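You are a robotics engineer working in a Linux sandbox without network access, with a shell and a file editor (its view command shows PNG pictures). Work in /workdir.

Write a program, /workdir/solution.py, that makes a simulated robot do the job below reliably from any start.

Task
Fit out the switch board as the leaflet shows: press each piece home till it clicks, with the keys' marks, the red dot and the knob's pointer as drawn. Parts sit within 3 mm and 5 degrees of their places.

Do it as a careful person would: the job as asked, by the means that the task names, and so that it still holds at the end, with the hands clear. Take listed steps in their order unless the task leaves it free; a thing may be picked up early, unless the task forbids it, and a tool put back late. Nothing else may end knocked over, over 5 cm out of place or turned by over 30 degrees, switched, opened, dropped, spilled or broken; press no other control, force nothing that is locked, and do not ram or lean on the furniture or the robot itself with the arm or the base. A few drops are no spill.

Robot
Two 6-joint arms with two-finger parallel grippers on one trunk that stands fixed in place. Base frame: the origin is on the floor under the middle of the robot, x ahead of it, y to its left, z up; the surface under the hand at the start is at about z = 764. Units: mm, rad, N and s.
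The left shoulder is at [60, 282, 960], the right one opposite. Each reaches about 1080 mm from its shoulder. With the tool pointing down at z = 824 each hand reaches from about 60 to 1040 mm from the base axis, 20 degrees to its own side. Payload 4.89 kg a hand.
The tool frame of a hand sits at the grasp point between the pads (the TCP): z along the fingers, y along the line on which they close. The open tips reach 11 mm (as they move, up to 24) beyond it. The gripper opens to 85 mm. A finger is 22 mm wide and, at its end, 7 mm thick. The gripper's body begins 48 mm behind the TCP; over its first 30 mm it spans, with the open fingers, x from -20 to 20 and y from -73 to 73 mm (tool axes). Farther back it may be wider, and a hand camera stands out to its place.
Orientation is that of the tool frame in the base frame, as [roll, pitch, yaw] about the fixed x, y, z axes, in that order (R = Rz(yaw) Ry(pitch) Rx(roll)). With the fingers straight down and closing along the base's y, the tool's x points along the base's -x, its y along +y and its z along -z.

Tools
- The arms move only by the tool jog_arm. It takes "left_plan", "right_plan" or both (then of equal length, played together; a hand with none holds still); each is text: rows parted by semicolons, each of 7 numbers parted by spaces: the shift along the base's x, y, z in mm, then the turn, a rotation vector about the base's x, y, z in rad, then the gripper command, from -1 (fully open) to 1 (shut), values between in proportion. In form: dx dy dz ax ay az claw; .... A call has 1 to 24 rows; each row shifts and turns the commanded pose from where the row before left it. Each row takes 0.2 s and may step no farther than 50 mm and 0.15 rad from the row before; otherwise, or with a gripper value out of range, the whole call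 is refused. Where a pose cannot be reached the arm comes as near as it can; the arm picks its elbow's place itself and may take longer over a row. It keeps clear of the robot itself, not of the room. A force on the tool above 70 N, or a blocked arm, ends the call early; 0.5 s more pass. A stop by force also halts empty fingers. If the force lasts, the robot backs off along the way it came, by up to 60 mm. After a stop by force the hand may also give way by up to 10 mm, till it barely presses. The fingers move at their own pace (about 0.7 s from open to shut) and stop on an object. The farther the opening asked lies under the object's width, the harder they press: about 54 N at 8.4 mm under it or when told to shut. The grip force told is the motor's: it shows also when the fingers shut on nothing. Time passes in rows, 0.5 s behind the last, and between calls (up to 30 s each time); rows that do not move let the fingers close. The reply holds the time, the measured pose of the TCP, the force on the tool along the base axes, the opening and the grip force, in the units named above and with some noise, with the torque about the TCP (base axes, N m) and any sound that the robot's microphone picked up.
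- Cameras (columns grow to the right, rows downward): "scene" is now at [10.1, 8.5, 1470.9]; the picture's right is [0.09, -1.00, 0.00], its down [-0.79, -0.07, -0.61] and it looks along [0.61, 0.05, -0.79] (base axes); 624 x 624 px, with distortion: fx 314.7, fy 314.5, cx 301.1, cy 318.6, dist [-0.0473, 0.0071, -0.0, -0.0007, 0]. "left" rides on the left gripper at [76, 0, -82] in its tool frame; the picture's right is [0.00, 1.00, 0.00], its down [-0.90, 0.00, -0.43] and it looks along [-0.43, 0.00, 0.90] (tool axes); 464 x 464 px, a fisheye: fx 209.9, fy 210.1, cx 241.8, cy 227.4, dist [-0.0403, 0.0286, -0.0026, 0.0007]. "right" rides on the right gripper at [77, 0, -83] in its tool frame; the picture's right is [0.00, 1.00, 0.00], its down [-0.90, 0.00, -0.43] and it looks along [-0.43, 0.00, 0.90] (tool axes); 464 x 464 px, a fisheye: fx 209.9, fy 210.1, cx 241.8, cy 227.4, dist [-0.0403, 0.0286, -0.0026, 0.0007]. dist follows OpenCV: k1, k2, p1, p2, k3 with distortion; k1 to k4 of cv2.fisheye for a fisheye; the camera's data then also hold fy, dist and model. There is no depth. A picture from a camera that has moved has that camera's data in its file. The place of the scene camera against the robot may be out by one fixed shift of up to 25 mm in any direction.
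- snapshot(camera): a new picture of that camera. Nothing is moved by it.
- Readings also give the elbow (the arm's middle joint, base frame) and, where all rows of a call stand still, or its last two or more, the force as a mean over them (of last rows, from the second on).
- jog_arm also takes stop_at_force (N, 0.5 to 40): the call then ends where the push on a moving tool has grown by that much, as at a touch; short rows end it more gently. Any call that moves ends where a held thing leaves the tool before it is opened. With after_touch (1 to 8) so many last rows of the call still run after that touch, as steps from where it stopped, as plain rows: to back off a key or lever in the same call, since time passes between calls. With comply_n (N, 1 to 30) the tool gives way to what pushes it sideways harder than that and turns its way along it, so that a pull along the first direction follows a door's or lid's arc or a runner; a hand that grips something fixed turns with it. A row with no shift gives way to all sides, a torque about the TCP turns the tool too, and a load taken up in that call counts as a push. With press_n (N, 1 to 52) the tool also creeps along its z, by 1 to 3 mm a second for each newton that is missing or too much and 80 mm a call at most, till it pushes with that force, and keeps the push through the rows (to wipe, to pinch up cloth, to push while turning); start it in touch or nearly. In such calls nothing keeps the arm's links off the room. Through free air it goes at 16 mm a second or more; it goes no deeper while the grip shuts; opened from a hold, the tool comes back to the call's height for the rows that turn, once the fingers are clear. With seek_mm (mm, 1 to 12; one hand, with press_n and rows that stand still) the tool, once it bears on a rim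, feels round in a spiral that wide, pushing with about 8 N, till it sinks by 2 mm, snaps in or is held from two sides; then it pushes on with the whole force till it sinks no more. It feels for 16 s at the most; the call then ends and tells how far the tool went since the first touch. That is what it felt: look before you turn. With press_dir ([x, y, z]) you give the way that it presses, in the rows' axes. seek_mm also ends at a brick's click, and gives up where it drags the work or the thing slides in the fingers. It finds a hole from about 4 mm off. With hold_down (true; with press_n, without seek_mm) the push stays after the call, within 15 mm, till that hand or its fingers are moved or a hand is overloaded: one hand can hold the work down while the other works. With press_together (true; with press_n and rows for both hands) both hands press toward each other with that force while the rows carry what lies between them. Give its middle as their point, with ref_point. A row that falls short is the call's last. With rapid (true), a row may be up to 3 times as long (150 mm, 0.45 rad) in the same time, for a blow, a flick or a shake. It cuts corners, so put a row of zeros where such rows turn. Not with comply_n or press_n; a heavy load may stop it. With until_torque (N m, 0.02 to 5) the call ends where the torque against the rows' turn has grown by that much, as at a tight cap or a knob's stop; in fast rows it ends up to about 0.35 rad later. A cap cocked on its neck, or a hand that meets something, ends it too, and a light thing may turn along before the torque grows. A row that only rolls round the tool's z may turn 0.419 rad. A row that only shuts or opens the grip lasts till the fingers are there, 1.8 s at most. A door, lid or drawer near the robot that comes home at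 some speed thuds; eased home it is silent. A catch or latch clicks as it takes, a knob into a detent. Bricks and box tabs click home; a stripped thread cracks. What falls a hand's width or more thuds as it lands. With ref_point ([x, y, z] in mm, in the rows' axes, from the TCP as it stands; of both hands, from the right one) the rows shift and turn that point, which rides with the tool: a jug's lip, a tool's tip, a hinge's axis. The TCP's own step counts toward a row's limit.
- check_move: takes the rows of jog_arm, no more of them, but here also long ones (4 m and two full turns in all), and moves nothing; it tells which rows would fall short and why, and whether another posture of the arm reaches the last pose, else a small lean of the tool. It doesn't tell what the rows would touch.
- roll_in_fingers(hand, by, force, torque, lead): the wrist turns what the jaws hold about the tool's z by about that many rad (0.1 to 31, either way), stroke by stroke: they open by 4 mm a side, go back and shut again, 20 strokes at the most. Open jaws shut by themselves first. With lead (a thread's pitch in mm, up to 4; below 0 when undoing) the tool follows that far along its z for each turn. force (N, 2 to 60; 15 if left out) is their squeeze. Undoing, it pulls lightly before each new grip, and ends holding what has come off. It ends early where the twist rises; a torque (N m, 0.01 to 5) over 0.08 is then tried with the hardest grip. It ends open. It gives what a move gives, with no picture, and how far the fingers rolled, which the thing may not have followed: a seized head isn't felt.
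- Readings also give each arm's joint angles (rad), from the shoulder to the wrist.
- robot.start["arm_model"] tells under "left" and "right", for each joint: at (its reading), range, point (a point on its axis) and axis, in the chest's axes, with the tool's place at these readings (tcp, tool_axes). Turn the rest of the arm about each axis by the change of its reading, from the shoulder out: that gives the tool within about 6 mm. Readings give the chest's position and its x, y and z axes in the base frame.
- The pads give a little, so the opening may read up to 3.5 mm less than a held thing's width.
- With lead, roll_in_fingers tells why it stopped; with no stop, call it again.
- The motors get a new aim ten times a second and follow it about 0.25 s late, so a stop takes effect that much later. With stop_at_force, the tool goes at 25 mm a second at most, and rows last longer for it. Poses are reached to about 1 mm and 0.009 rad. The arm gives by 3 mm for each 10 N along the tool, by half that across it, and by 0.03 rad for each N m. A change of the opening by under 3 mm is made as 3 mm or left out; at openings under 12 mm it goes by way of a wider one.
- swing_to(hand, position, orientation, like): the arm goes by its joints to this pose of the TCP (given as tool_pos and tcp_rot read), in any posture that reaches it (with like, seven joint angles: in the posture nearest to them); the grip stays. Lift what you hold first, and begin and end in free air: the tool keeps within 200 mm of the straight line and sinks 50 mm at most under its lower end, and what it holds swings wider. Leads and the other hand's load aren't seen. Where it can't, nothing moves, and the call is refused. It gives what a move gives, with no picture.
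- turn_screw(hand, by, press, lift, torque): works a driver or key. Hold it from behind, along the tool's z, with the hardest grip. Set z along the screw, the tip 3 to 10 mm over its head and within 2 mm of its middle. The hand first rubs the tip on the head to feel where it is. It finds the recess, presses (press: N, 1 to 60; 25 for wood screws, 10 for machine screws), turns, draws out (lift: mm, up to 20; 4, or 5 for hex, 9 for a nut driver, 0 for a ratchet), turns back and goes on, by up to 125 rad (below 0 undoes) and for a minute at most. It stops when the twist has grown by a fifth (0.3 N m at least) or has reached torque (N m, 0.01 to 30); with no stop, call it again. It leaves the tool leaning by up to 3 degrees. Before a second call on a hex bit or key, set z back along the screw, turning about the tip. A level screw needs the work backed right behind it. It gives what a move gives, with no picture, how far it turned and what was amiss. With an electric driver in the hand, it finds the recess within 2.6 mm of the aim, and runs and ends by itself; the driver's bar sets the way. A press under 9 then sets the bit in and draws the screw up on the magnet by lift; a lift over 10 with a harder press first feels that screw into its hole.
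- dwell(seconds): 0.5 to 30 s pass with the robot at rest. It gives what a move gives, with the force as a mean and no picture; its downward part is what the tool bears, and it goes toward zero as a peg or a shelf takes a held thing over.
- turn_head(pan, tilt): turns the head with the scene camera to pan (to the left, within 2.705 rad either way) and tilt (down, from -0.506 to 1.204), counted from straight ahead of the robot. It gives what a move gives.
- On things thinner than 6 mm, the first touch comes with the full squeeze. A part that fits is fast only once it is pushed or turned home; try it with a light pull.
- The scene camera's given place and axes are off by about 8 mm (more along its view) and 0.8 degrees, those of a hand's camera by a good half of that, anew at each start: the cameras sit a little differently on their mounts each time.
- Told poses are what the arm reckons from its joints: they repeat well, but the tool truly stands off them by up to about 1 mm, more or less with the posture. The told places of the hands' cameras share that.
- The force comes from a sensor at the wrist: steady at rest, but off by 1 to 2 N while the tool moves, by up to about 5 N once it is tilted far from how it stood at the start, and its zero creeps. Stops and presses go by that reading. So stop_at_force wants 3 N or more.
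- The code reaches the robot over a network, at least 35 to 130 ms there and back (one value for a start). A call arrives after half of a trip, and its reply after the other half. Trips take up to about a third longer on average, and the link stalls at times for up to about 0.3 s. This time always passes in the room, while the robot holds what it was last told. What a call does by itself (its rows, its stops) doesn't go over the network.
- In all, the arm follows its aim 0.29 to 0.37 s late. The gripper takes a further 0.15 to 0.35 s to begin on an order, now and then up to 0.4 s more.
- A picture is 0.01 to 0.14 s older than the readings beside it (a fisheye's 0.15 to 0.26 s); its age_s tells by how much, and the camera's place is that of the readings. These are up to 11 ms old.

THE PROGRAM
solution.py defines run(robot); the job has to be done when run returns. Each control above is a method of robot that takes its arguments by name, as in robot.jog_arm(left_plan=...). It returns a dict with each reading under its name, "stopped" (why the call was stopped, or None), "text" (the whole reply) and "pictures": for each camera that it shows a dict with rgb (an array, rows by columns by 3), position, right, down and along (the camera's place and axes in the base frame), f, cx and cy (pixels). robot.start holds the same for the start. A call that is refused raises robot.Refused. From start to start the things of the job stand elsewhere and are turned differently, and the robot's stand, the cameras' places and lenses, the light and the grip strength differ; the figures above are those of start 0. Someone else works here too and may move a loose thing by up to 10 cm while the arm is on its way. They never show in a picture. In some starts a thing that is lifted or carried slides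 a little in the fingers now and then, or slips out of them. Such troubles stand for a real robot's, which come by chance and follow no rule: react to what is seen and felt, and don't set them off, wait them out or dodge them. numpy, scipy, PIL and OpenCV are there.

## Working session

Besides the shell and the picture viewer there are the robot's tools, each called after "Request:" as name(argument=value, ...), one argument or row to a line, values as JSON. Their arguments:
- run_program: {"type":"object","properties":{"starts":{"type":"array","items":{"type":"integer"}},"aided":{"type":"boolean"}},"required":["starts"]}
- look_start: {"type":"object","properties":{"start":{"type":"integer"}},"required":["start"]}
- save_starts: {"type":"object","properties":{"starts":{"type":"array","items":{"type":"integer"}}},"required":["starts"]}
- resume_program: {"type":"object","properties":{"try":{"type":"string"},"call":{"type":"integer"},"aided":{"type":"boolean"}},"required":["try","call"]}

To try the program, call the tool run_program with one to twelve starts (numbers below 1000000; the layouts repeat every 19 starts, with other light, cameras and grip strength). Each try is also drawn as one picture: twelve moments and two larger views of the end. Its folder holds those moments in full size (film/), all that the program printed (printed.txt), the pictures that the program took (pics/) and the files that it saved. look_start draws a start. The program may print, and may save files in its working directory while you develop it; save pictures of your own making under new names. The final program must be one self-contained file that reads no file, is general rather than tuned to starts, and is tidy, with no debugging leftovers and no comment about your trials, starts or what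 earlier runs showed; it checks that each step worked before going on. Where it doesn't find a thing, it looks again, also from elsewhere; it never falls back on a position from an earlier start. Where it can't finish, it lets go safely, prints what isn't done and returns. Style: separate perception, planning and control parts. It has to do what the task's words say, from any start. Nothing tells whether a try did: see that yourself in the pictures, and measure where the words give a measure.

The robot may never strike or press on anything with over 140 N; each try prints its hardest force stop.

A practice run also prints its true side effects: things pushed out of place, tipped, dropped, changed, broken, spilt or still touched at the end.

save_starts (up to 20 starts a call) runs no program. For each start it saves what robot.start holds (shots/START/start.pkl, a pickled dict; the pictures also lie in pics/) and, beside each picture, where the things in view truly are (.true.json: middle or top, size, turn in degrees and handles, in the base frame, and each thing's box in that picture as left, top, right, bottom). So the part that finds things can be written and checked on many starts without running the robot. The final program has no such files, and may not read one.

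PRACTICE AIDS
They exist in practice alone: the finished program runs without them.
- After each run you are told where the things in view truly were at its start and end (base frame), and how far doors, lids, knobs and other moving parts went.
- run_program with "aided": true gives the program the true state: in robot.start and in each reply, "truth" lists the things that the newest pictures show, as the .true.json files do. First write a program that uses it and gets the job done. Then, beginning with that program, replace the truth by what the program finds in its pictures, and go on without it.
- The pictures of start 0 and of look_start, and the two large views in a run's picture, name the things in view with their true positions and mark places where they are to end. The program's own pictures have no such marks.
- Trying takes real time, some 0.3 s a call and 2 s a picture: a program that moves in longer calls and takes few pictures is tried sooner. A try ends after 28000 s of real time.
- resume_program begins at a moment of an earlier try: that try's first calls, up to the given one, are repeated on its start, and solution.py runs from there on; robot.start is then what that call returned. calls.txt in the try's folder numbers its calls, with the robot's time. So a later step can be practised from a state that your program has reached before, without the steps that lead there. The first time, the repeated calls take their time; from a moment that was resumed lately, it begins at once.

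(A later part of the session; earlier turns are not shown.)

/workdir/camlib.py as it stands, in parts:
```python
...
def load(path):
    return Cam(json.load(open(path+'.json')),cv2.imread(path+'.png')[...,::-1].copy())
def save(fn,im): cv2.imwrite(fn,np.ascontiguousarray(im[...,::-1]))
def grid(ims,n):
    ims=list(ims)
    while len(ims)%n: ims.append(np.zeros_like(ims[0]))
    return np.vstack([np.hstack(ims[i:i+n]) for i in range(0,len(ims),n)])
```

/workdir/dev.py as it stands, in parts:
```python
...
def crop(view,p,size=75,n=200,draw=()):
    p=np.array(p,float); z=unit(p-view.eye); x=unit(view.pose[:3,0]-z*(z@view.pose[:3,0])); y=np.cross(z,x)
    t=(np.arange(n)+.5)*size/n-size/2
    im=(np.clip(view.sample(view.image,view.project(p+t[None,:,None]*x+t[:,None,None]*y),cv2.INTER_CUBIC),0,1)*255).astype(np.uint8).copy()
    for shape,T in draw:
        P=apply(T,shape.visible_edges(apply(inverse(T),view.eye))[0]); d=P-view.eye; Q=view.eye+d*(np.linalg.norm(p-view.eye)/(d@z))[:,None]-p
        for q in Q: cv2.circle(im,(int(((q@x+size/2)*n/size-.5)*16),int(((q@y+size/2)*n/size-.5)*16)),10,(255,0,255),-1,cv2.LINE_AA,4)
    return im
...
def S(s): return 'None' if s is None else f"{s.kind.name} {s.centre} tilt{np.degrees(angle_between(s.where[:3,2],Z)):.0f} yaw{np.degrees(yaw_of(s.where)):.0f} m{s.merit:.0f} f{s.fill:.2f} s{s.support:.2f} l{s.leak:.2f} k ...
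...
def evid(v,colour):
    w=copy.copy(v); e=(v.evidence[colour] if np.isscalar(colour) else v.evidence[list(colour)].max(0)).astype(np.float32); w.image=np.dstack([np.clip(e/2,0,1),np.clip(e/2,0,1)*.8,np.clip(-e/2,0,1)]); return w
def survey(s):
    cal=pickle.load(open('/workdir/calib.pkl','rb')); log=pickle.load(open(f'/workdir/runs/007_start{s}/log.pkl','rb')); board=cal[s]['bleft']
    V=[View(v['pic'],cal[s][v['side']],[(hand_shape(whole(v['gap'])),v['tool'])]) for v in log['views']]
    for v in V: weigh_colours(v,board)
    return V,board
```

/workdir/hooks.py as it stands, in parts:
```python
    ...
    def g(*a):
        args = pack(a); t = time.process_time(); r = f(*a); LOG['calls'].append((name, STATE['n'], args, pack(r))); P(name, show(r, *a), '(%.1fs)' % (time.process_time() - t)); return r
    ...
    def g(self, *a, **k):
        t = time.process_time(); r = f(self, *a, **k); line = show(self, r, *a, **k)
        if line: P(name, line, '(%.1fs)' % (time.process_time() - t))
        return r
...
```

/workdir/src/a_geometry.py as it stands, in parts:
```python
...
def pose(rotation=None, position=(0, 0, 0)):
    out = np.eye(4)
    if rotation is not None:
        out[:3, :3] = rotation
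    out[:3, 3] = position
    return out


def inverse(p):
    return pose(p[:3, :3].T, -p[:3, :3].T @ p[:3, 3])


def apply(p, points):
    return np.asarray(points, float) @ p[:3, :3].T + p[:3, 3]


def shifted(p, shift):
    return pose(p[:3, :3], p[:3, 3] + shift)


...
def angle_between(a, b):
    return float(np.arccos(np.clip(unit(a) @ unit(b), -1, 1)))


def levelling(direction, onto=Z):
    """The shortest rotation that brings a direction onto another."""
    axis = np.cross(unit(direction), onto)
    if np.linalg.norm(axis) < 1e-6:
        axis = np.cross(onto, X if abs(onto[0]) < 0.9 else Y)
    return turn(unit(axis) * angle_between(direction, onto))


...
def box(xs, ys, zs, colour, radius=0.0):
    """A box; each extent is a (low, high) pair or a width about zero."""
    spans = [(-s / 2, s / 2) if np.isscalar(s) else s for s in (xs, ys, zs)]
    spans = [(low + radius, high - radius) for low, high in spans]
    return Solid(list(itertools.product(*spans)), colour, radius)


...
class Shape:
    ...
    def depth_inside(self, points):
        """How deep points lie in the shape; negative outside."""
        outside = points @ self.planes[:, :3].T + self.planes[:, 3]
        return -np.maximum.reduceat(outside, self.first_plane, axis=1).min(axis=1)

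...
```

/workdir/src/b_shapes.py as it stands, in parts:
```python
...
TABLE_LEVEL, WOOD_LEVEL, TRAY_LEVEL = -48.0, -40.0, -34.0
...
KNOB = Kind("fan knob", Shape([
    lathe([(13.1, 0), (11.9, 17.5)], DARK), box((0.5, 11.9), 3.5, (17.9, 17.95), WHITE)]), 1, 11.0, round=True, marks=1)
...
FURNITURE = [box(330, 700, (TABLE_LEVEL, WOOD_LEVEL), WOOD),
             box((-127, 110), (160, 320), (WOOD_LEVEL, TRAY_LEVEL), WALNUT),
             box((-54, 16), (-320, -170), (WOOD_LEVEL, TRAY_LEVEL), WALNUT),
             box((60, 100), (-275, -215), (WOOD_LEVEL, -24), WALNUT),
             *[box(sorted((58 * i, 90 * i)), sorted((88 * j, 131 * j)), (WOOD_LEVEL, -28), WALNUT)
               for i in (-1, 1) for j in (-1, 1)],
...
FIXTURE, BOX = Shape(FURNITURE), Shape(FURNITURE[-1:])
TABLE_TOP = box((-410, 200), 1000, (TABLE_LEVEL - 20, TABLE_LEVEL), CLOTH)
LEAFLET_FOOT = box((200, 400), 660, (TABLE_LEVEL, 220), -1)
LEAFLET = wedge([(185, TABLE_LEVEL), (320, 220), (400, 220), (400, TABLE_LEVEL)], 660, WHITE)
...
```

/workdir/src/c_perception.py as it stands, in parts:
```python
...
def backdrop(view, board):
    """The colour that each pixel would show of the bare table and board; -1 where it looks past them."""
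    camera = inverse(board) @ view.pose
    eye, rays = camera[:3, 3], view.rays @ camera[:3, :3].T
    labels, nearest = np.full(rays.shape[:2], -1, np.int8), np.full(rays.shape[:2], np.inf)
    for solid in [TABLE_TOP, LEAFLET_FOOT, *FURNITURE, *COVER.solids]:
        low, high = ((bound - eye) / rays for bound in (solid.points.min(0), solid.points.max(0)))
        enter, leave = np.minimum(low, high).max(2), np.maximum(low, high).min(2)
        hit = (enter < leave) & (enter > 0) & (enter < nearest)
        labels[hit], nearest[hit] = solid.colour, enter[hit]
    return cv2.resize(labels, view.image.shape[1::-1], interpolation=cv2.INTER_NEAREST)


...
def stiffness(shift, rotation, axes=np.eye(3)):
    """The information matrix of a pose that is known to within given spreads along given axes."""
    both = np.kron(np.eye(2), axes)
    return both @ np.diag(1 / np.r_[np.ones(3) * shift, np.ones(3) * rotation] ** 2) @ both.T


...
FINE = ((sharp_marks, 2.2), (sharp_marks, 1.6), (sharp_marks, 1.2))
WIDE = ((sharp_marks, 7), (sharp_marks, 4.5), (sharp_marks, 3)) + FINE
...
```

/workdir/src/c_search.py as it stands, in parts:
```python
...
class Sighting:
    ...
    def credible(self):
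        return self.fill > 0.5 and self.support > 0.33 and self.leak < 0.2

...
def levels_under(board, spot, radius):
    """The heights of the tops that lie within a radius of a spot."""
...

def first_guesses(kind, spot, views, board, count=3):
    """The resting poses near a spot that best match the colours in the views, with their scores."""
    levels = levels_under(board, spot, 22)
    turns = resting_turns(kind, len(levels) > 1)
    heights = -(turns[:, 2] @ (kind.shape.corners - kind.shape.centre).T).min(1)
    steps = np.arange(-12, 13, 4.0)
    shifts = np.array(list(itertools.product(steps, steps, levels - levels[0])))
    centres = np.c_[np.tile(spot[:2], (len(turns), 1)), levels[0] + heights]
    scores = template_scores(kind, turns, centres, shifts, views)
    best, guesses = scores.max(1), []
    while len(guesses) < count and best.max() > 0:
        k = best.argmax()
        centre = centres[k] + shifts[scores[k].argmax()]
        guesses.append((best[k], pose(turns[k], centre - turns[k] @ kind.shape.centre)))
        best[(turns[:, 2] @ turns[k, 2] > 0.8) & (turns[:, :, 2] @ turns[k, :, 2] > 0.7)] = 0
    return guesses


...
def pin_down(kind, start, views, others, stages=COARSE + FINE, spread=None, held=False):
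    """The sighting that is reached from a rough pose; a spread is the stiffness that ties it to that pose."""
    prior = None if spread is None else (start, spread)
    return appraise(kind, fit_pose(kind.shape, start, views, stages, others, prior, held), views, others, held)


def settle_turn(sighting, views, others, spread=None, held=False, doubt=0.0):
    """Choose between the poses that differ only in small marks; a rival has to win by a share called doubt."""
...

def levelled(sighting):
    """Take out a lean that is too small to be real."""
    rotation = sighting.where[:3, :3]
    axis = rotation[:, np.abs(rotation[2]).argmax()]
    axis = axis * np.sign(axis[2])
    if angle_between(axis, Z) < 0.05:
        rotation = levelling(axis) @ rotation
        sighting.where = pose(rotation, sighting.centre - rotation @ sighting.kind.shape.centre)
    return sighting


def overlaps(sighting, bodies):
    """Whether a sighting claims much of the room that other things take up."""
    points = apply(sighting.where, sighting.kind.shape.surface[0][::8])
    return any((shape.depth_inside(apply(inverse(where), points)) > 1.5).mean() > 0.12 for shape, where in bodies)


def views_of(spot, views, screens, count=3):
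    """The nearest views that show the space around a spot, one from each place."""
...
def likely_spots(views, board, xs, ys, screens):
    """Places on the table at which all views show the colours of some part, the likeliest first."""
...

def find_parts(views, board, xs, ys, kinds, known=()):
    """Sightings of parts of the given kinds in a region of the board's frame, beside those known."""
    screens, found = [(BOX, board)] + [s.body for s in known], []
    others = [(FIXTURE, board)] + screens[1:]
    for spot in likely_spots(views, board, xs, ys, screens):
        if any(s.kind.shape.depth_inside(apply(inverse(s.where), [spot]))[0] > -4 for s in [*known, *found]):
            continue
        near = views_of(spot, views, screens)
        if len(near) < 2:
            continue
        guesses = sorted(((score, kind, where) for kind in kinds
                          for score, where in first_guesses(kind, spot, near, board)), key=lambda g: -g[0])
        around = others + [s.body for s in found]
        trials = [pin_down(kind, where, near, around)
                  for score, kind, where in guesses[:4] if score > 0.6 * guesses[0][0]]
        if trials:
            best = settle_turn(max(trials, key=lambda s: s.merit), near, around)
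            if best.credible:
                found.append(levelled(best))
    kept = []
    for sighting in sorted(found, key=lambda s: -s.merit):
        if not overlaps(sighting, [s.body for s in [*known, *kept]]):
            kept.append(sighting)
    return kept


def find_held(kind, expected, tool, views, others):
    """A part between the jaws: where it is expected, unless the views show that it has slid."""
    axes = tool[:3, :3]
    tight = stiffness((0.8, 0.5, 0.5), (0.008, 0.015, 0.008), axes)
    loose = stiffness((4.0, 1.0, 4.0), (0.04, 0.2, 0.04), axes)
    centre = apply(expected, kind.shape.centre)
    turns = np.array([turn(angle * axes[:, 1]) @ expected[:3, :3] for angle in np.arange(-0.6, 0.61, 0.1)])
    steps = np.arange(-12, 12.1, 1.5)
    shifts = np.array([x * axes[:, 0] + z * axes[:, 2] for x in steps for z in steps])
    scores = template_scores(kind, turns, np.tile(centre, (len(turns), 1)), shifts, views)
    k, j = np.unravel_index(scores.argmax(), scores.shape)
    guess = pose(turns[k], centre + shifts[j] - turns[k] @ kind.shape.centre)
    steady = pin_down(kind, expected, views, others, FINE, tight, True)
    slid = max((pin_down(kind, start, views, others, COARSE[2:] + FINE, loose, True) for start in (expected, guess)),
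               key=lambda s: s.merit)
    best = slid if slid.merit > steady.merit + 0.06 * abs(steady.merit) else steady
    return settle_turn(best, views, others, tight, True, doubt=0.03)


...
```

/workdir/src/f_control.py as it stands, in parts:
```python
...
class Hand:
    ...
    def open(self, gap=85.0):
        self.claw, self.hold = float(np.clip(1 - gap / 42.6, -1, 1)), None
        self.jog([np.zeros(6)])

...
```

View /workdir/pics/a.png

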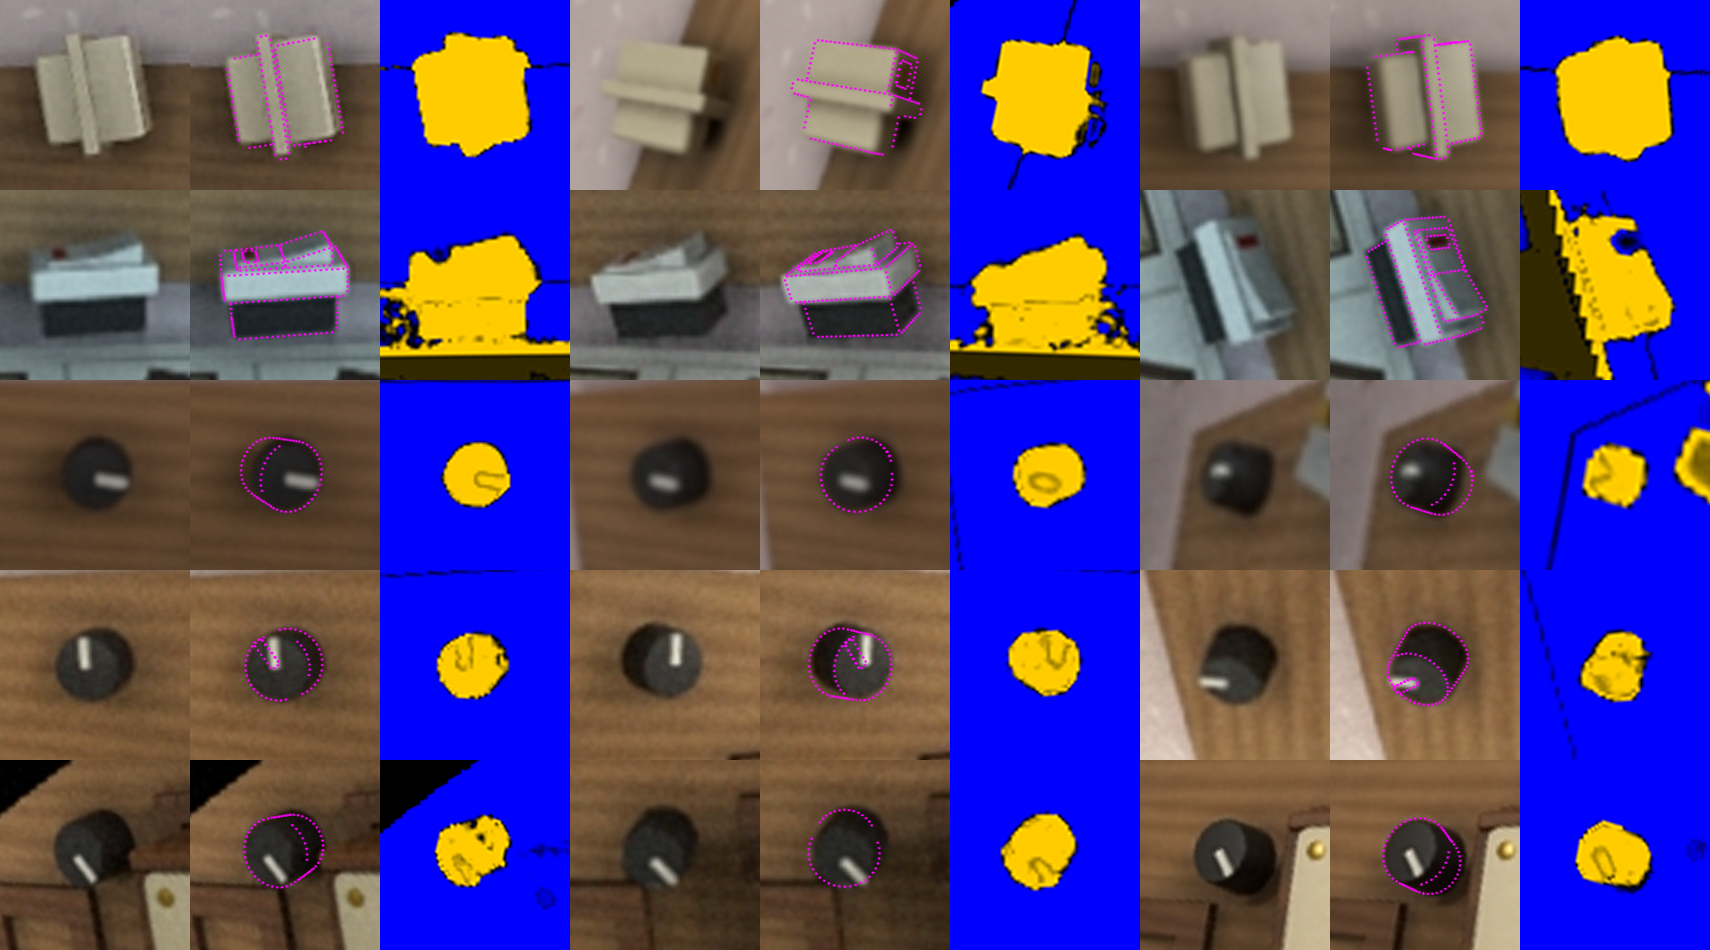

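```bash
cd /workdir; python3 - <<'E'
s=open('src/b_shapes.py').read()
s=s.replace("TABLE_TOP = box((-410, 200), 1000, (TABLE_LEVEL - 20, TABLE_LEVEL), CLOTH)\nLEAFLET_FOOT = box((200, 400), 660, (TABLE_LEVEL, 220), -1)","TABLE_TOP = box((-410, 185), 1000, (TABLE_LEVEL - 20, TABLE_LEVEL), CLOTH)")
open('src/b_shapes.py','w').write(s)
s=open('src/c_perception.py').read()
s=s.replace("[TABLE_TOP, LEAFLET_FOOT, *FURNITURE","[TABLE_TOP, *FURNITURE")
open('src/c_perception.py','w').write(s)
s=open('src/c_search.py').read()
s=s.replace("return self.fill > 0.5 and self.support > 0.33 and self.leak < 0.2","return self.fill > 0.5 and self.support > 0.33 + max(self.leak - 0.1, 0)")
a=s.index("def levelled"); b=s.index("def overlaps")
s=s[:a]+'''def levelled(sighting, views, others, board):
    """Lay a part flat on the top that is under it, unless the views show that it leans."""
    shape, rotation = sighting.kind.shape, sighting.where[:3, :3]
    axis = rotation[:, np.abs(rotation[2]).argmax()]
    if sighting.kind.round and abs(rotation[2, 2]) < 0.7:
        axis = Z - rotation[:, 2] * rotation[2, 2]
    axis = axis * np.sign(axis[2])
    if angle_between(axis, Z) > 0.35:
        return sighting
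    rotation = levelling(axis) @ rotation
    flat = pose(rotation, sighting.centre - rotation @ shape.centre)
    drop = min(levels_under(board, sighting.centre, 15) - apply(flat, shape.corners)[:, 2].min(), key=abs)
    rests = abs(drop) < 6
    flat = pin_down(sighting.kind, shifted(flat, rests * drop * Z), views, others, WIDE[2:],
                    stiffness((5, 5, 0.3 if rests else 5), (0.001, 0.001, 0.2)))
    return flat if flat.merit > 0.94 * sighting.merit else sighting


'''+s[b:]
a=s.index("def find_parts"); b=s.index("def find_held")
s=s[:a]+'''def identify(spot, views, board, kinds, others):
    """The sighting that best explains what some views show at a spot."""
    guesses = sorted(((score, kind, where) for kind in kinds for score, where in first_guesses(kind, spot, views, board)),
                     key=lambda guess: -guess[0])
    trials = [pin_down(kind, where, views, others) for score, kind, where in guesses[:7] if score > 0.7 * guesses[0][0]]
    trials = sorted(trials, key=lambda s: -s.merit)[:3]
    trials = [levelled(settle_turn(s, views, others), views, others, board) for s in trials
              if s.fill > 0.3 and s.merit > 0.6 * trials[0].merit]
    return max(trials, key=lambda s: s.merit, default=None)


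def find_parts(views, board, xs, ys, kinds, known=()):
    """Sightings of parts of the given kinds in a region of the board's frame, beside those known."""
    screens, found = [(BOX, board)] + [s.body for s in known], []
    for spot in likely_spots(views, board, xs, ys, screens):
        if any(s.kind.shape.depth_inside(apply(inverse(s.where), [spot]))[0] > -4 for s in [*known, *found]):
            continue
        near = views_of(spot, views, screens)
        if len(near) > 1:
            best = identify(spot, near, board, kinds, [(FIXTURE, board)] + [s.body for s in [*known, *found]])
            if best is not None and best.credible:
                found.append(best)
    kept = []
    for sighting in sorted(found, key=lambda s: -s.merit):
        if not overlaps(sighting, [s.body for s in [*known, *kept]]):
            kept.append(sighting)
    return kept


'''+s[b:]
s=s.replace("def first_guesses(kind, spot, views, board, count=3):","def first_guesses(kind, spot, views, board, count=5):")
s=s.replace("best[(turns[:, 2] @ turns[k, 2] > 0.8) & (turns[:, :, 2] @ turns[k, :, 2] > 0.7)] = 0","best[(turns[:, 2] @ turns[k, 2] > 0.95) & (turns[:, :, 2] @ turns[k, :, 2] > 0.8)] = 0")
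open('src/c_search.py','w').write(s)
E
(python3 t_find.py 19 21 22 23 26 > /tmp/a.txt & python3 t_find.py 27 30 32 35 36 > /tmp/b.txt; wait); cat /tmp/a.txt /tmp/b.txt
```

```text
start 19 11 4.0 12.4
   ok  piano switch [-181.  281.  -32.] [ 0.1 -0.9  0. ] 78 78 m1430 fill1.53 sup0.64 leak0.11 mk0.00
start 21 11 3.9 10.9
   ok  china fuse [-139.   60.  -29.] [ 0.8 -0.4  0.6] 89 90 m1574 fill1.78 sup0.44 leak0.03 mk0.22
   ok  night lamp [-125.  -96.  -28.] [0.4 0.6 0.3] 86 88 m1434 fill1.58 sup0.49 leak0.00 mk0.00
   ok  two-pin socket [ 177. -242.  -27.] [ 0.8  0.7 -0.2] 13 15 m1385 fill0.77 sup0.63 leak0.02 mk-0.02
   ok  piano switch [152. 212. -28.] [ 0.1 -0.1  0.8] 89 90 m1219 fill1.26 sup0.59 leak0.02 mk-0.10
   BAD fan knob [-131. -285.  -36.] [ 0.5 -2.5 -4.2] 144 0 m428 fill0.90 sup0.55 leak0.00 mk0.00
start 22 11 3.7 11.2
   ok  piano switch [142. 239. -28.] [-0.1  0.1 -0.1] 89 90 m1650 fill1.39 sup0.69 leak0.00 mk-0.04
   ok  pilot lamp [-105.  240.  -22.] [-0.4  0.9 -0.1] 0 0 m471 fill0.98 sup0.64 leak0.03 mk0.00
start 23 11 3.8 10.5
   ok  fan knob [ 175. -279.  -35.] [-0.  -0.3 -0.9] 27 23 m666 fill0.97 sup0.75 leak0.01 mk0.23
start 26 11 3.8 10.8
   ok  fan regulator [ 173. -223.  -22.] [-0.2 -0.5 -0.3] 18 17 m1434 fill0.78 sup0.66 leak0.03 mk0.08
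   BAD pilot lamp [-220.  219.  -36.] [-1.1 -2.1 -0.5] 90 100 m403 fill0.86 sup0.50 leak0.04 mk0.00
start 27 11 4.1 13.1
   ok  fan regulator [ 164. -291.  -21.] [0.8 0.9 0.2] 0 0 m1469 fill0.75 sup0.65 leak0.01 mk0.09
   ok  china fuse [-208.   10.  -37.] [-0.7 -1.2  0.1] 89 90 m936 fill0.78 sup0.65 leak0.00 mk0.16
   ok  fan knob [-131. -167.  -31.] [ 0.5 -0.1  0.3] 0 0 m617 fill0.85 sup0.71 leak0.01 mk0.29
start 30 11 4.1 11.8
   ok  china fuse [-111.   81.  -29.] [-1.  -0.9  0.6] 88 90 m2086 fill1.81 sup0.70 leak0.11 mk0.23
   ok  bell push [171. 307. -30.] [-1.9  0.3  0.3] 96 93 m677 fill0.73 sup0.55 leak0.05 mk0.00
   ok  night lamp [ 184. -248.  -34.] [ 0.3 -0.1 -0.8] 70 74 m557 fill0.61 sup0.70 leak0.00 mk0.00
   ok  pilot lamp [-106.  241.  -22.] [-1.4  1.   0.1] 0 0 m385 fill0.86 sup0.58 leak0.04 mk0.00
start 32 11 3.7 11.1
   ok  fan regulator [ 176. -260.  -22.] [-0.6 -0.4  0.9] 18 18 m1553 fill0.77 sup0.71 leak0.03 mk0.08
start 35 11 3.7 11.0
   ok  bell push [-173.  258.  -30.] [-0.4  0.1  0. ] 88 92 m869 fill0.79 sup0.59 leak0.00 mk0.16
   ok  pilot lamp [-105.  240.  -22.] [-0.1  0.   0.2] 0 0 m401 fill0.90 sup0.61 leak0.07 mk0.00
start 36 11 3.9 11.9
   BAD fan knob [ -72. -163.  -34.] [ 0.1 -3.7 -2.9] 0 0 m952 fill1.30 sup0.72 leak0.00 mk0.37
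```

```bash
cd /workdir; cat > t_a.py <<'E'
exec(open('dev.py').read())
ims=[]
for s,kind,p in ((21,KNOB,(-131,-282,-31)),(36,KNOB,(-72,-159,-31))):
    V,board=survey(s); p=apply(board,p); scr=[(BOX,board)]; spots=likely_spots(V,board,(-270,200),(-360,360),scr); spot=min(spots,key=lambda q:np.linalg.norm(q-p)); near=views_of(spot,V,scr); print(s,kind.name,spot-p,[int(np.linalg.norm(v.eye-p)) for v in near]); o=[(FIXTURE,board)]
    gs=sorted(((sc,k,w) for k in [KNOB] for sc,w in first_guesses(k,spot,near,board)),key=lambda g:-g[0])[:7]; T=[]
    for sc,k,w in gs:
        t=pin_down(k,w,near,o); u=settle_turn(t,near,o); l=levelled(u,near,o,board); T.append(l); print('   ',int(sc),int(np.degrees(angle_between(w[:3,2],Z))),S(t),'|',S(u)[-42:],'|',S(l)[-42:])
    w=pose(None,p-9*Z); b=settle_turn(pin_down(KNOB,w,near,o,FINE,stiffness(2,.001)),near,o,stiffness((3,3,.3),(.001,.001,.3))); print('truth',p,S(b))
    for v in (near+near)[:3]: ims+=[crop(v,p,50,190,[b.body]),crop(v,p,50,190,[max(T,key=lambda t:t.merit).body]),crop(evid(v,DARK),p,50,190)]
    log=pickle.load(open(f'runs/007_start{s}/log.pkl','rb')); print({tuple(t['centre']) for v in log['views'] for t in v['truth'] if t['name']=='fan knob'})
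save('pics/a.png',grid(ims,9))
E
python3 t_a.py
```

```text
21 fan knob [0.996 2.002 3.   ] [214, 289, 427]
    493 180 fan knob [ 512.505 -264.45   776.647] tilt146 yaw118 m421 f0.88 s0.55 l0.00 k0.00 | ilt145 yaw116 m428 f0.90 s0.55 l0.00 k0.00 | ilt145 yaw116 m428 f0.90 s0.55 l0.00 k0.00
    485 90 fan knob [ 514.467 -262.81   780.152] tilt93 yaw77 m405 f1.05 s0.50 l0.00 k0.00 |  tilt93 yaw77 m405 f1.05 s0.50 l0.00 k0.00 |  tilt93 yaw77 m405 f1.05 s0.50 l0.00 k0.00
    475 0 fan knob [ 513.355 -261.42   779.894] tilt6 yaw131 m334 f0.84 s0.49 l0.02 k-0.16 | ] tilt5 yaw81 m595 f0.89 s0.68 l0.00 k0.31 | ] tilt5 yaw81 m595 f0.89 s0.68 l0.00 k0.31
    464 90 fan knob [ 512.397 -263.601  779.373] tilt93 yaw-107 m360 f1.16 s0.38 l0.00 k0.00 |  tilt94 yaw67 m413 f1.06 s0.51 l0.00 k0.00 |  tilt94 yaw67 m413 f1.06 s0.51 l0.00 k0.00
    415 90 fan knob [ 512.744 -261.47   780.598] tilt80 yaw-94 m325 f1.03 s0.37 l0.00 k-0.12 | tilt93 yaw-89 m419 f0.98 s0.57 l0.00 k0.00 | tilt93 yaw-89 m419 f0.98 s0.57 l0.00 k0.00
truth [ 512.826 -262.151  781.65 ] fan knob [ 513.241 -261.878  779.704] tilt0 yaw82 m587 f0.89 s0.68 l0.00 k0.30
{(512.0, -262.0, 781.0)}
36 fan knob [-1.997 -1.006  3.   ] [241, 257, 256]
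    687 0 fan knob [ 571.063 -144.437  777.083] tilt10 yaw-50 m481 f1.24 s0.44 l0.01 k-0.11 | ] tilt1 yaw37 m951 f1.31 s0.72 l0.00 k0.37 | ] tilt1 yaw37 m951 f1.31 s0.72 l0.00 k0.37
    651 22 fan knob [ 571.135 -143.705  778.124] tilt1 yaw37 m952 f1.30 s0.72 l0.00 k0.37 | ] tilt1 yaw37 m952 f1.30 s0.72 l0.00 k0.37 | ] tilt1 yaw37 m952 f1.30 s0.72 l0.00 k0.37
    641 22 fan knob [ 570.92  -143.728  778.006] tilt1 yaw-82 m528 f1.22 s0.54 l0.00 k-0.20 | ] tilt1 yaw37 m949 f1.30 s0.72 l0.00 k0.37 | ] tilt1 yaw37 m949 f1.30 s0.72 l0.00 k0.37
    624 180 fan knob [ 571.751 -146.874  773.321] tilt161 yaw-176 m573 f1.27 s0.56 l0.01 k0.00 | ] tilt1 yaw36 m951 f1.31 s0.72 l0.00 k0.37 | ] tilt1 yaw36 m951 f1.31 s0.72 l0.00 k0.37
    619 90 fan knob [ 571.083 -142.954  777.233] tilt73 yaw-122 m405 f1.13 s0.36 l0.01 k-0.09 | lt105 yaw-125 m457 f1.17 s0.41 l0.01 k0.00 | lt105 yaw-125 m457 f1.17 s0.41 l0.01 k0.00
truth [ 571.943 -140.097  781.305] fan knob [ 570.819 -142.97   779.093] tilt0 yaw35 m914 f1.26 s0.69 l0.00 k0.36
{(571.0, -140.0, 781.0)}
```

View /workdir/pics/a.png

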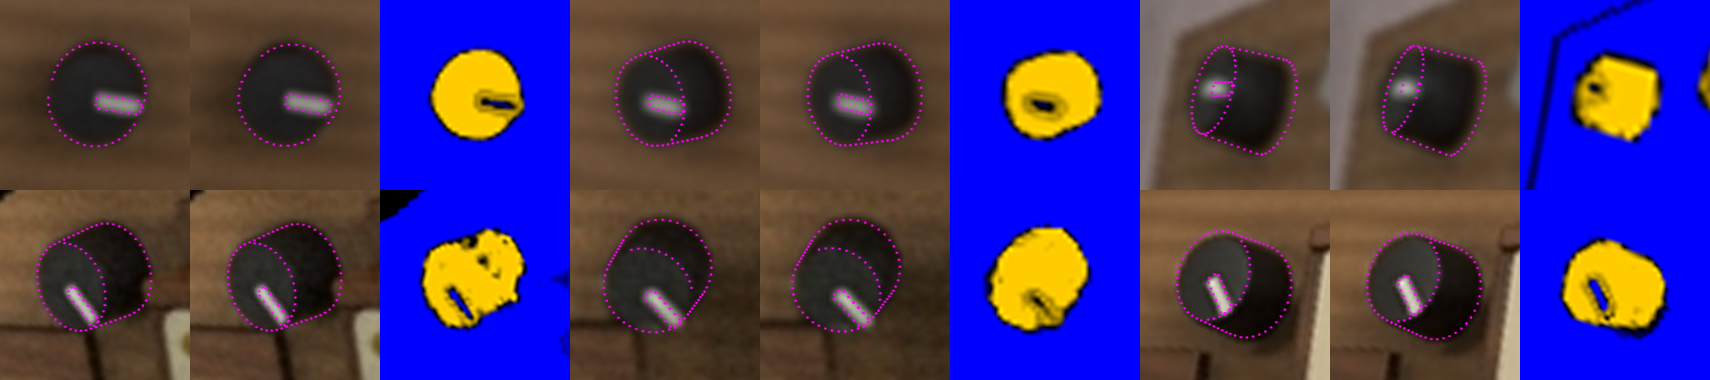

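```bash
cd /workdir; cut -c1-190 runs/011_start26/trace.txt | awk -F'#' '{split($2,a,"]"); if (a[1]>=2030) print}' | grep -v "press 2 \|find_parts\|still_there\|track_b\|feel .*False" | sed 's/ ([0-9.]*s)//' | awk 'NR<=32 || NR>=44' | head -70
```

```text
[4078 #2033] refine fan knob [ 408.9 -101.   771.4] tilt0 yaw-58 m1294 f1.51 s0.80 l0.00 k0.44
[4085 #2036] shut right gap 25.7 F[-0.4  0.3 -1. ]
[4090 #2039] find_held fan knob [ 408.6 -101.4  881.7] tilt4 yaw-58 m818 f1.16 s0.74 l0.00 k0.16 views1 slid [ 0.4 -0.7 -0.6] [ 0.5  3.6 -0.2]
[4092 #2041] find_held fan knob [606.7 -36.  856.4] tilt0 yaw0 m753 f1.33 s0.76 l0.27 k0.29 views1 slid [0.7 0.5 0.1] [ 0.1 -0.   0. ]
[4092 #2041] line_up home [607.3 -36.2 850.8] lean 3.6
[4096 #2043] feel right touch=True off [ 0.4 -0.4 14.9] F[ 0.   0.3 -0.1]
[4097 #2044] press 20 {'comply_n': 3} [607.7 -36.1 865. ] F[-1.6 -2.5 18.2] gap25.7
[4113 #2046] call ['heard: snap'] stopped in row 5 (right hand): it sank and bears again, or is held from two sides; the commanded pose is now the measured one
[4113 #2046] press 22 {'seek_mm': 5} [600.7 -38.4 847.5] F[0.2 0.  1.8] gap26.1
[4120 #2051] find_seated None
[4120 #2051] fit ======== fan knob None
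[4120 #2051] pick night lamp [ 562.7 -219.   781.3] R cost4.22 w24/38 firm0.63 skew0.00 lean1.79 toollean0.50 at[ 585.5 -221.6  801.4]
[4126 #2055] pick night lamp [ 563.  -214.7  785.2] R cost2.54 w34/48 firm0.97 skew0.00 lean1.82 toollean0.25 at[ 572.3 -213.9  803.7]
[4136 #2059] refine night lamp [ 562.9 -214.6  784.9] tilt90 yaw-158 m1438 f1.29 s0.70 l0.01 k0.00
[4144 #2062] shut right gap 33.9 F[0.  0.7 0. ]
[4148 #2065] find_held night lamp [ 586.9 -211.6  886.6] tilt89 yaw-171 m1700 f1.67 s0.65 l0.00 k0.00 views1 slid [-2.9 -0.8  4.4] [0.  1.3 0.3]
[4161 #2072] find_held night lamp [404.4 -15.1 872.7] tilt50 yaw109 m1004 f1.32 s0.60 l0.00 k0.00 views2 slid [ 1.5  0.5 -3.9] [-0.1  2.1 -1. ]
[4167 #2075] shut left gap 25.4 F[-0.8  4.4 -2.2]
[4171 #2079] find_held night lamp [404.3 -15.3 873.6] tilt50 yaw108 m485 f1.20 s0.57 l0.00 k0.00 views2 slid [ 0.2  0.7 -0.8] [-0.8 -0.3  0.3]
[4171 #2079] hand_over to left
[4181 #2084] find_held night lamp [ 606.5 -108.8  870. ] tilt1 yaw-179 m1180 f1.80 s0.55 l0.00 k0.00 views1 slid [-3.  -0.5  2.7] [-0.8  0.5 -0.7]
[4182 #2086] find_held night lamp [ 608.  -105.9  872.1] tilt0 yaw-180 m1155 f1.79 s0.54 l0.00 k0.00 views1 slid [0.4 0.  0.1] [-0.  -0.1 -0. ]
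[4182 #2086] line_up home [ 608.2 -103.1  857.1] lean 1.1
[4186 #2088] feel left touch=True off [ 0.3  0.2 12.4] F[ 0.5 -1.3 -0.1]
[4188 #2089] press 20 {'comply_n': 3} [ 608.2 -103.1  869.4] F[-1.1  1.  19. ] gap25.4
[4206 #2091] press 22 {'seek_mm': 5} [ 604.9 -108.6  869.5] F[ 4.7 -0.7  6.7] gap25.4
[4211 #2095] find_held night lamp [ 607.8 -105.3  872.2] tilt0 yaw180 m1137 f1.78 s0.53 l0.00 k0.00 views1 slid [ 0.1 -0.2  0.1] [-0.  -0.2 -0. ]
[4211 #2095] line_up home [ 608.4 -103.3  857.2] lean 1.1
[4214 #2097] feel left touch=True off [-0.  -0.1 12.2] F[ 0.9 -0.6 -0.5]
[4216 #2098] press 20 {'comply_n': 3} [ 608.2 -103.5  869.3] F[-1.   2.1 18.7] gap25.4
[4235 #2100] press 22 {'seek_mm': 5} [ 605.  -108.7  869.2] F[ 3.8 -0.6  5.5] gap25.4
[4240 #2104] find_held night lamp [ 607.9 -105.4  871.5] tilt0 yaw-180 m1194 f1.80 s0.56 l0.00 k0.00 views1 slid [-0.1  0.3  0. ] [ 0.  -0.1  0.1]
[4322 #2142] pick night lamp [405.1 -98.6 794.5] R cost0.49 w34/48 firm1.00 skew0.00 lean0.00 toollean0.29 at[ 405.6 -101.9  805.5]
[4325 #2146] pick night lamp [418.  -65.7 775.4] R cost2.62 w34/48 firm0.97 skew0.00 lean1.57 toollean0.07 at[420.7 -71.8 792.4]
[4340 #2150] refine night lamp [418.  -65.5 775.3] tilt88 yaw65 m734 f0.65 s0.70 l0.00 k0.00
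[4347 #2153] shut right gap 33.9 F[ 0.   0.1 -0.4]
[4351 #2156] find_held night lamp [412.9 -66.7 881.5] tilt58 yaw117 m494 f0.72 s0.39 l0.03 k0.00 views1 slid [-5.9 -0.3 16.8] [  0.4 -30.6  -1.1]
[4351 #2156] SETBACK the other hand cannot take the part
[4361 #2159] feel right touch=True off [-0.1 -0.3 53.6] F[-0.2  0.9 -0.8]
[4373 #2168] pick night lamp [ 402.9 -101.6  776.1] R cost2.30 w34/48 firm0.98 skew0.00 lean1.57 toollean0.00 at[ 396.9 -101.2  791.9]
[4384 #2172] pick night lamp [ 403.  -101.6  775.9] R cost2.32 w34/48 firm0.97 skew0.00 lean1.51 toollean0.02 at[ 397.  -101.7  791.2]
[4396 #2176] refine night lamp [ 403.2 -101.6  775.7] tilt87 yaw3 m1488 f1.30 s0.72 l0.00 k0.00
[4402 #2179] shut right gap 33.9 F[ 0.5  0.  -0.4]
[4406 #2182] find_held night lamp [ 410.7 -102.8  886.4] tilt80 yaw2 m278 f0.33 s0.54 l0.00 k0.00 views1 slid [-7.7 -0.7  7.8] [-0.4 -6.1 -0.6]
[4416 #2188] find_held night lamp [402.6 -23.  869.5] tilt46 yaw91 m527 f0.64 s0.72 l0.00 k0.00 views2 slid [ 7.4  0.8 -9.1] [-0.   5.9 -0.2]
[4423 #2191] shut left gap 25.4 F[-0.6  2.7 -2.6]
[4426 #2195] find_held night lamp [402.6 -23.4 869.5] tilt45 yaw91 m173 f0.36 s0.57 l0.00 k0.00 views2 slid [-0.  -0.3 -0. ] [-0.1 -0.1 -0. ]
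[4426 #2195] hand_over to left
[4437 #2200] find_held night lamp [ 607.1 -108.7  870.6] tilt0 yaw1 m1114 f1.75 s0.54 l0.00 k0.00 views1 slid [-2.6 -0.6  1.2] [-0.1 -0.1 -0.5]
[4437 #2200] line_up home [ 608.6 -103.2  856.8] lean 0.7
[4440 #2202] feel left touch=True off [-0.3  0.  14. ] F[ 1.  -0.4  0.2]
[4442 #2203] press 20 {'comply_n': 3} [ 608.1 -103.   870.7] F[-0.2  2.2 19. ] gap25.4
[4461 #2205] press 22 {'seek_mm': 5} [ 605.7 -107.9  870.7] F[ 4.1 -1.3  5.8] gap25.4
[4466 #2209] find_held night lamp [ 607.1 -105.4  872.3] tilt0 yaw0 m1080 f1.75 s0.51 l0.00 k0.00 views1 slid [0.5 0.4 0.1] [ 0.1 -0.2  0.1]
[4466 #2209] line_up home [ 608.2 -103.8  856.9] lean 0.6
[4469 #2211] feel left touch=True off [ 0.5  0.3 13.9] F[ 1.4 -0.3 -0.3]
[4471 #2212] press 20 {'comply_n': 3} [ 608.5 -103.3  870.7] F[ 0.1  2.6 19. ] gap25.4
[4490 #2214] press 22 {'seek_mm': 5} [ 605.6 -107.8  870.7] F[ 2.9 -2.2  5.8] gap25.4
[4494 #2218] find_held night lamp [ 607.4 -106.2  872.6] tilt0 yaw0 m1159 f1.74 s0.57 l0.00 k0.00 views1 slid [-0.3  0.4 -0.1] [0.1 0.  0.1]
[4494 #2218] line_up home [ 607.8 -103.5  856.8] lean 0.6
[4498 #2220] feel left touch=True off [ 0.5  0.2 13.9] F[ 1.2 -0.9  0.1]
[4500 #2221] press 20 {'comply_n': 3} [ 608.2 -103.1  870.6] F[-0.5  0.1 18.7] gap25.4
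[4515 #2223] call [] stopped in row 5 (left hand): it sank and bears again, or is held from two sides; the commanded pose is now the measured one
[4515 #2223] press 22 {'seek_mm': 5} [ 612.8 -102.8  860.5] F[ 0.1 -0.5  1.3] gap25.4
[4517 #2224] press 22 {'comply_n': 6} [ 612.9 -102.8  860.4] F[-3.7  2.6 21.3] gap25.4
[4518 #2225] call ['heard: snap'] None
[4518 #2225] press 32 {'comply_n': 6} [ 612.8 -103.1  855.6] F[-3.9  1.9 28.9] gap25.4
[4525 #2230] find_seated None
[4525 #2230] fit ======== night lamp None
[4529 #2231] cpu 903.965226016
```

```bash
cd /workdir && wc -l src/*.py hooks.py dev.py && cat build.sh
```

```text
   246 src/a_geometry.py
   166 src/b_shapes.py
   362 src/c_perception.py
   330 src/c_search.py
    94 src/d_kinematics.py
   397 src/e_planning.py
   538 src/f_control.py
    61 hooks.py
    47 dev.py
  2241 total
#!/bin/sh
# ./build.sh [dev]
cd /workdir; cat src/[a-f]*.py > solution.py
[ "$1" = dev ] && cat hooks.py $2 >> solution.py
python3 -c "import ast;ast.parse(open('solution.py').read())"; wc -l solution.py
```

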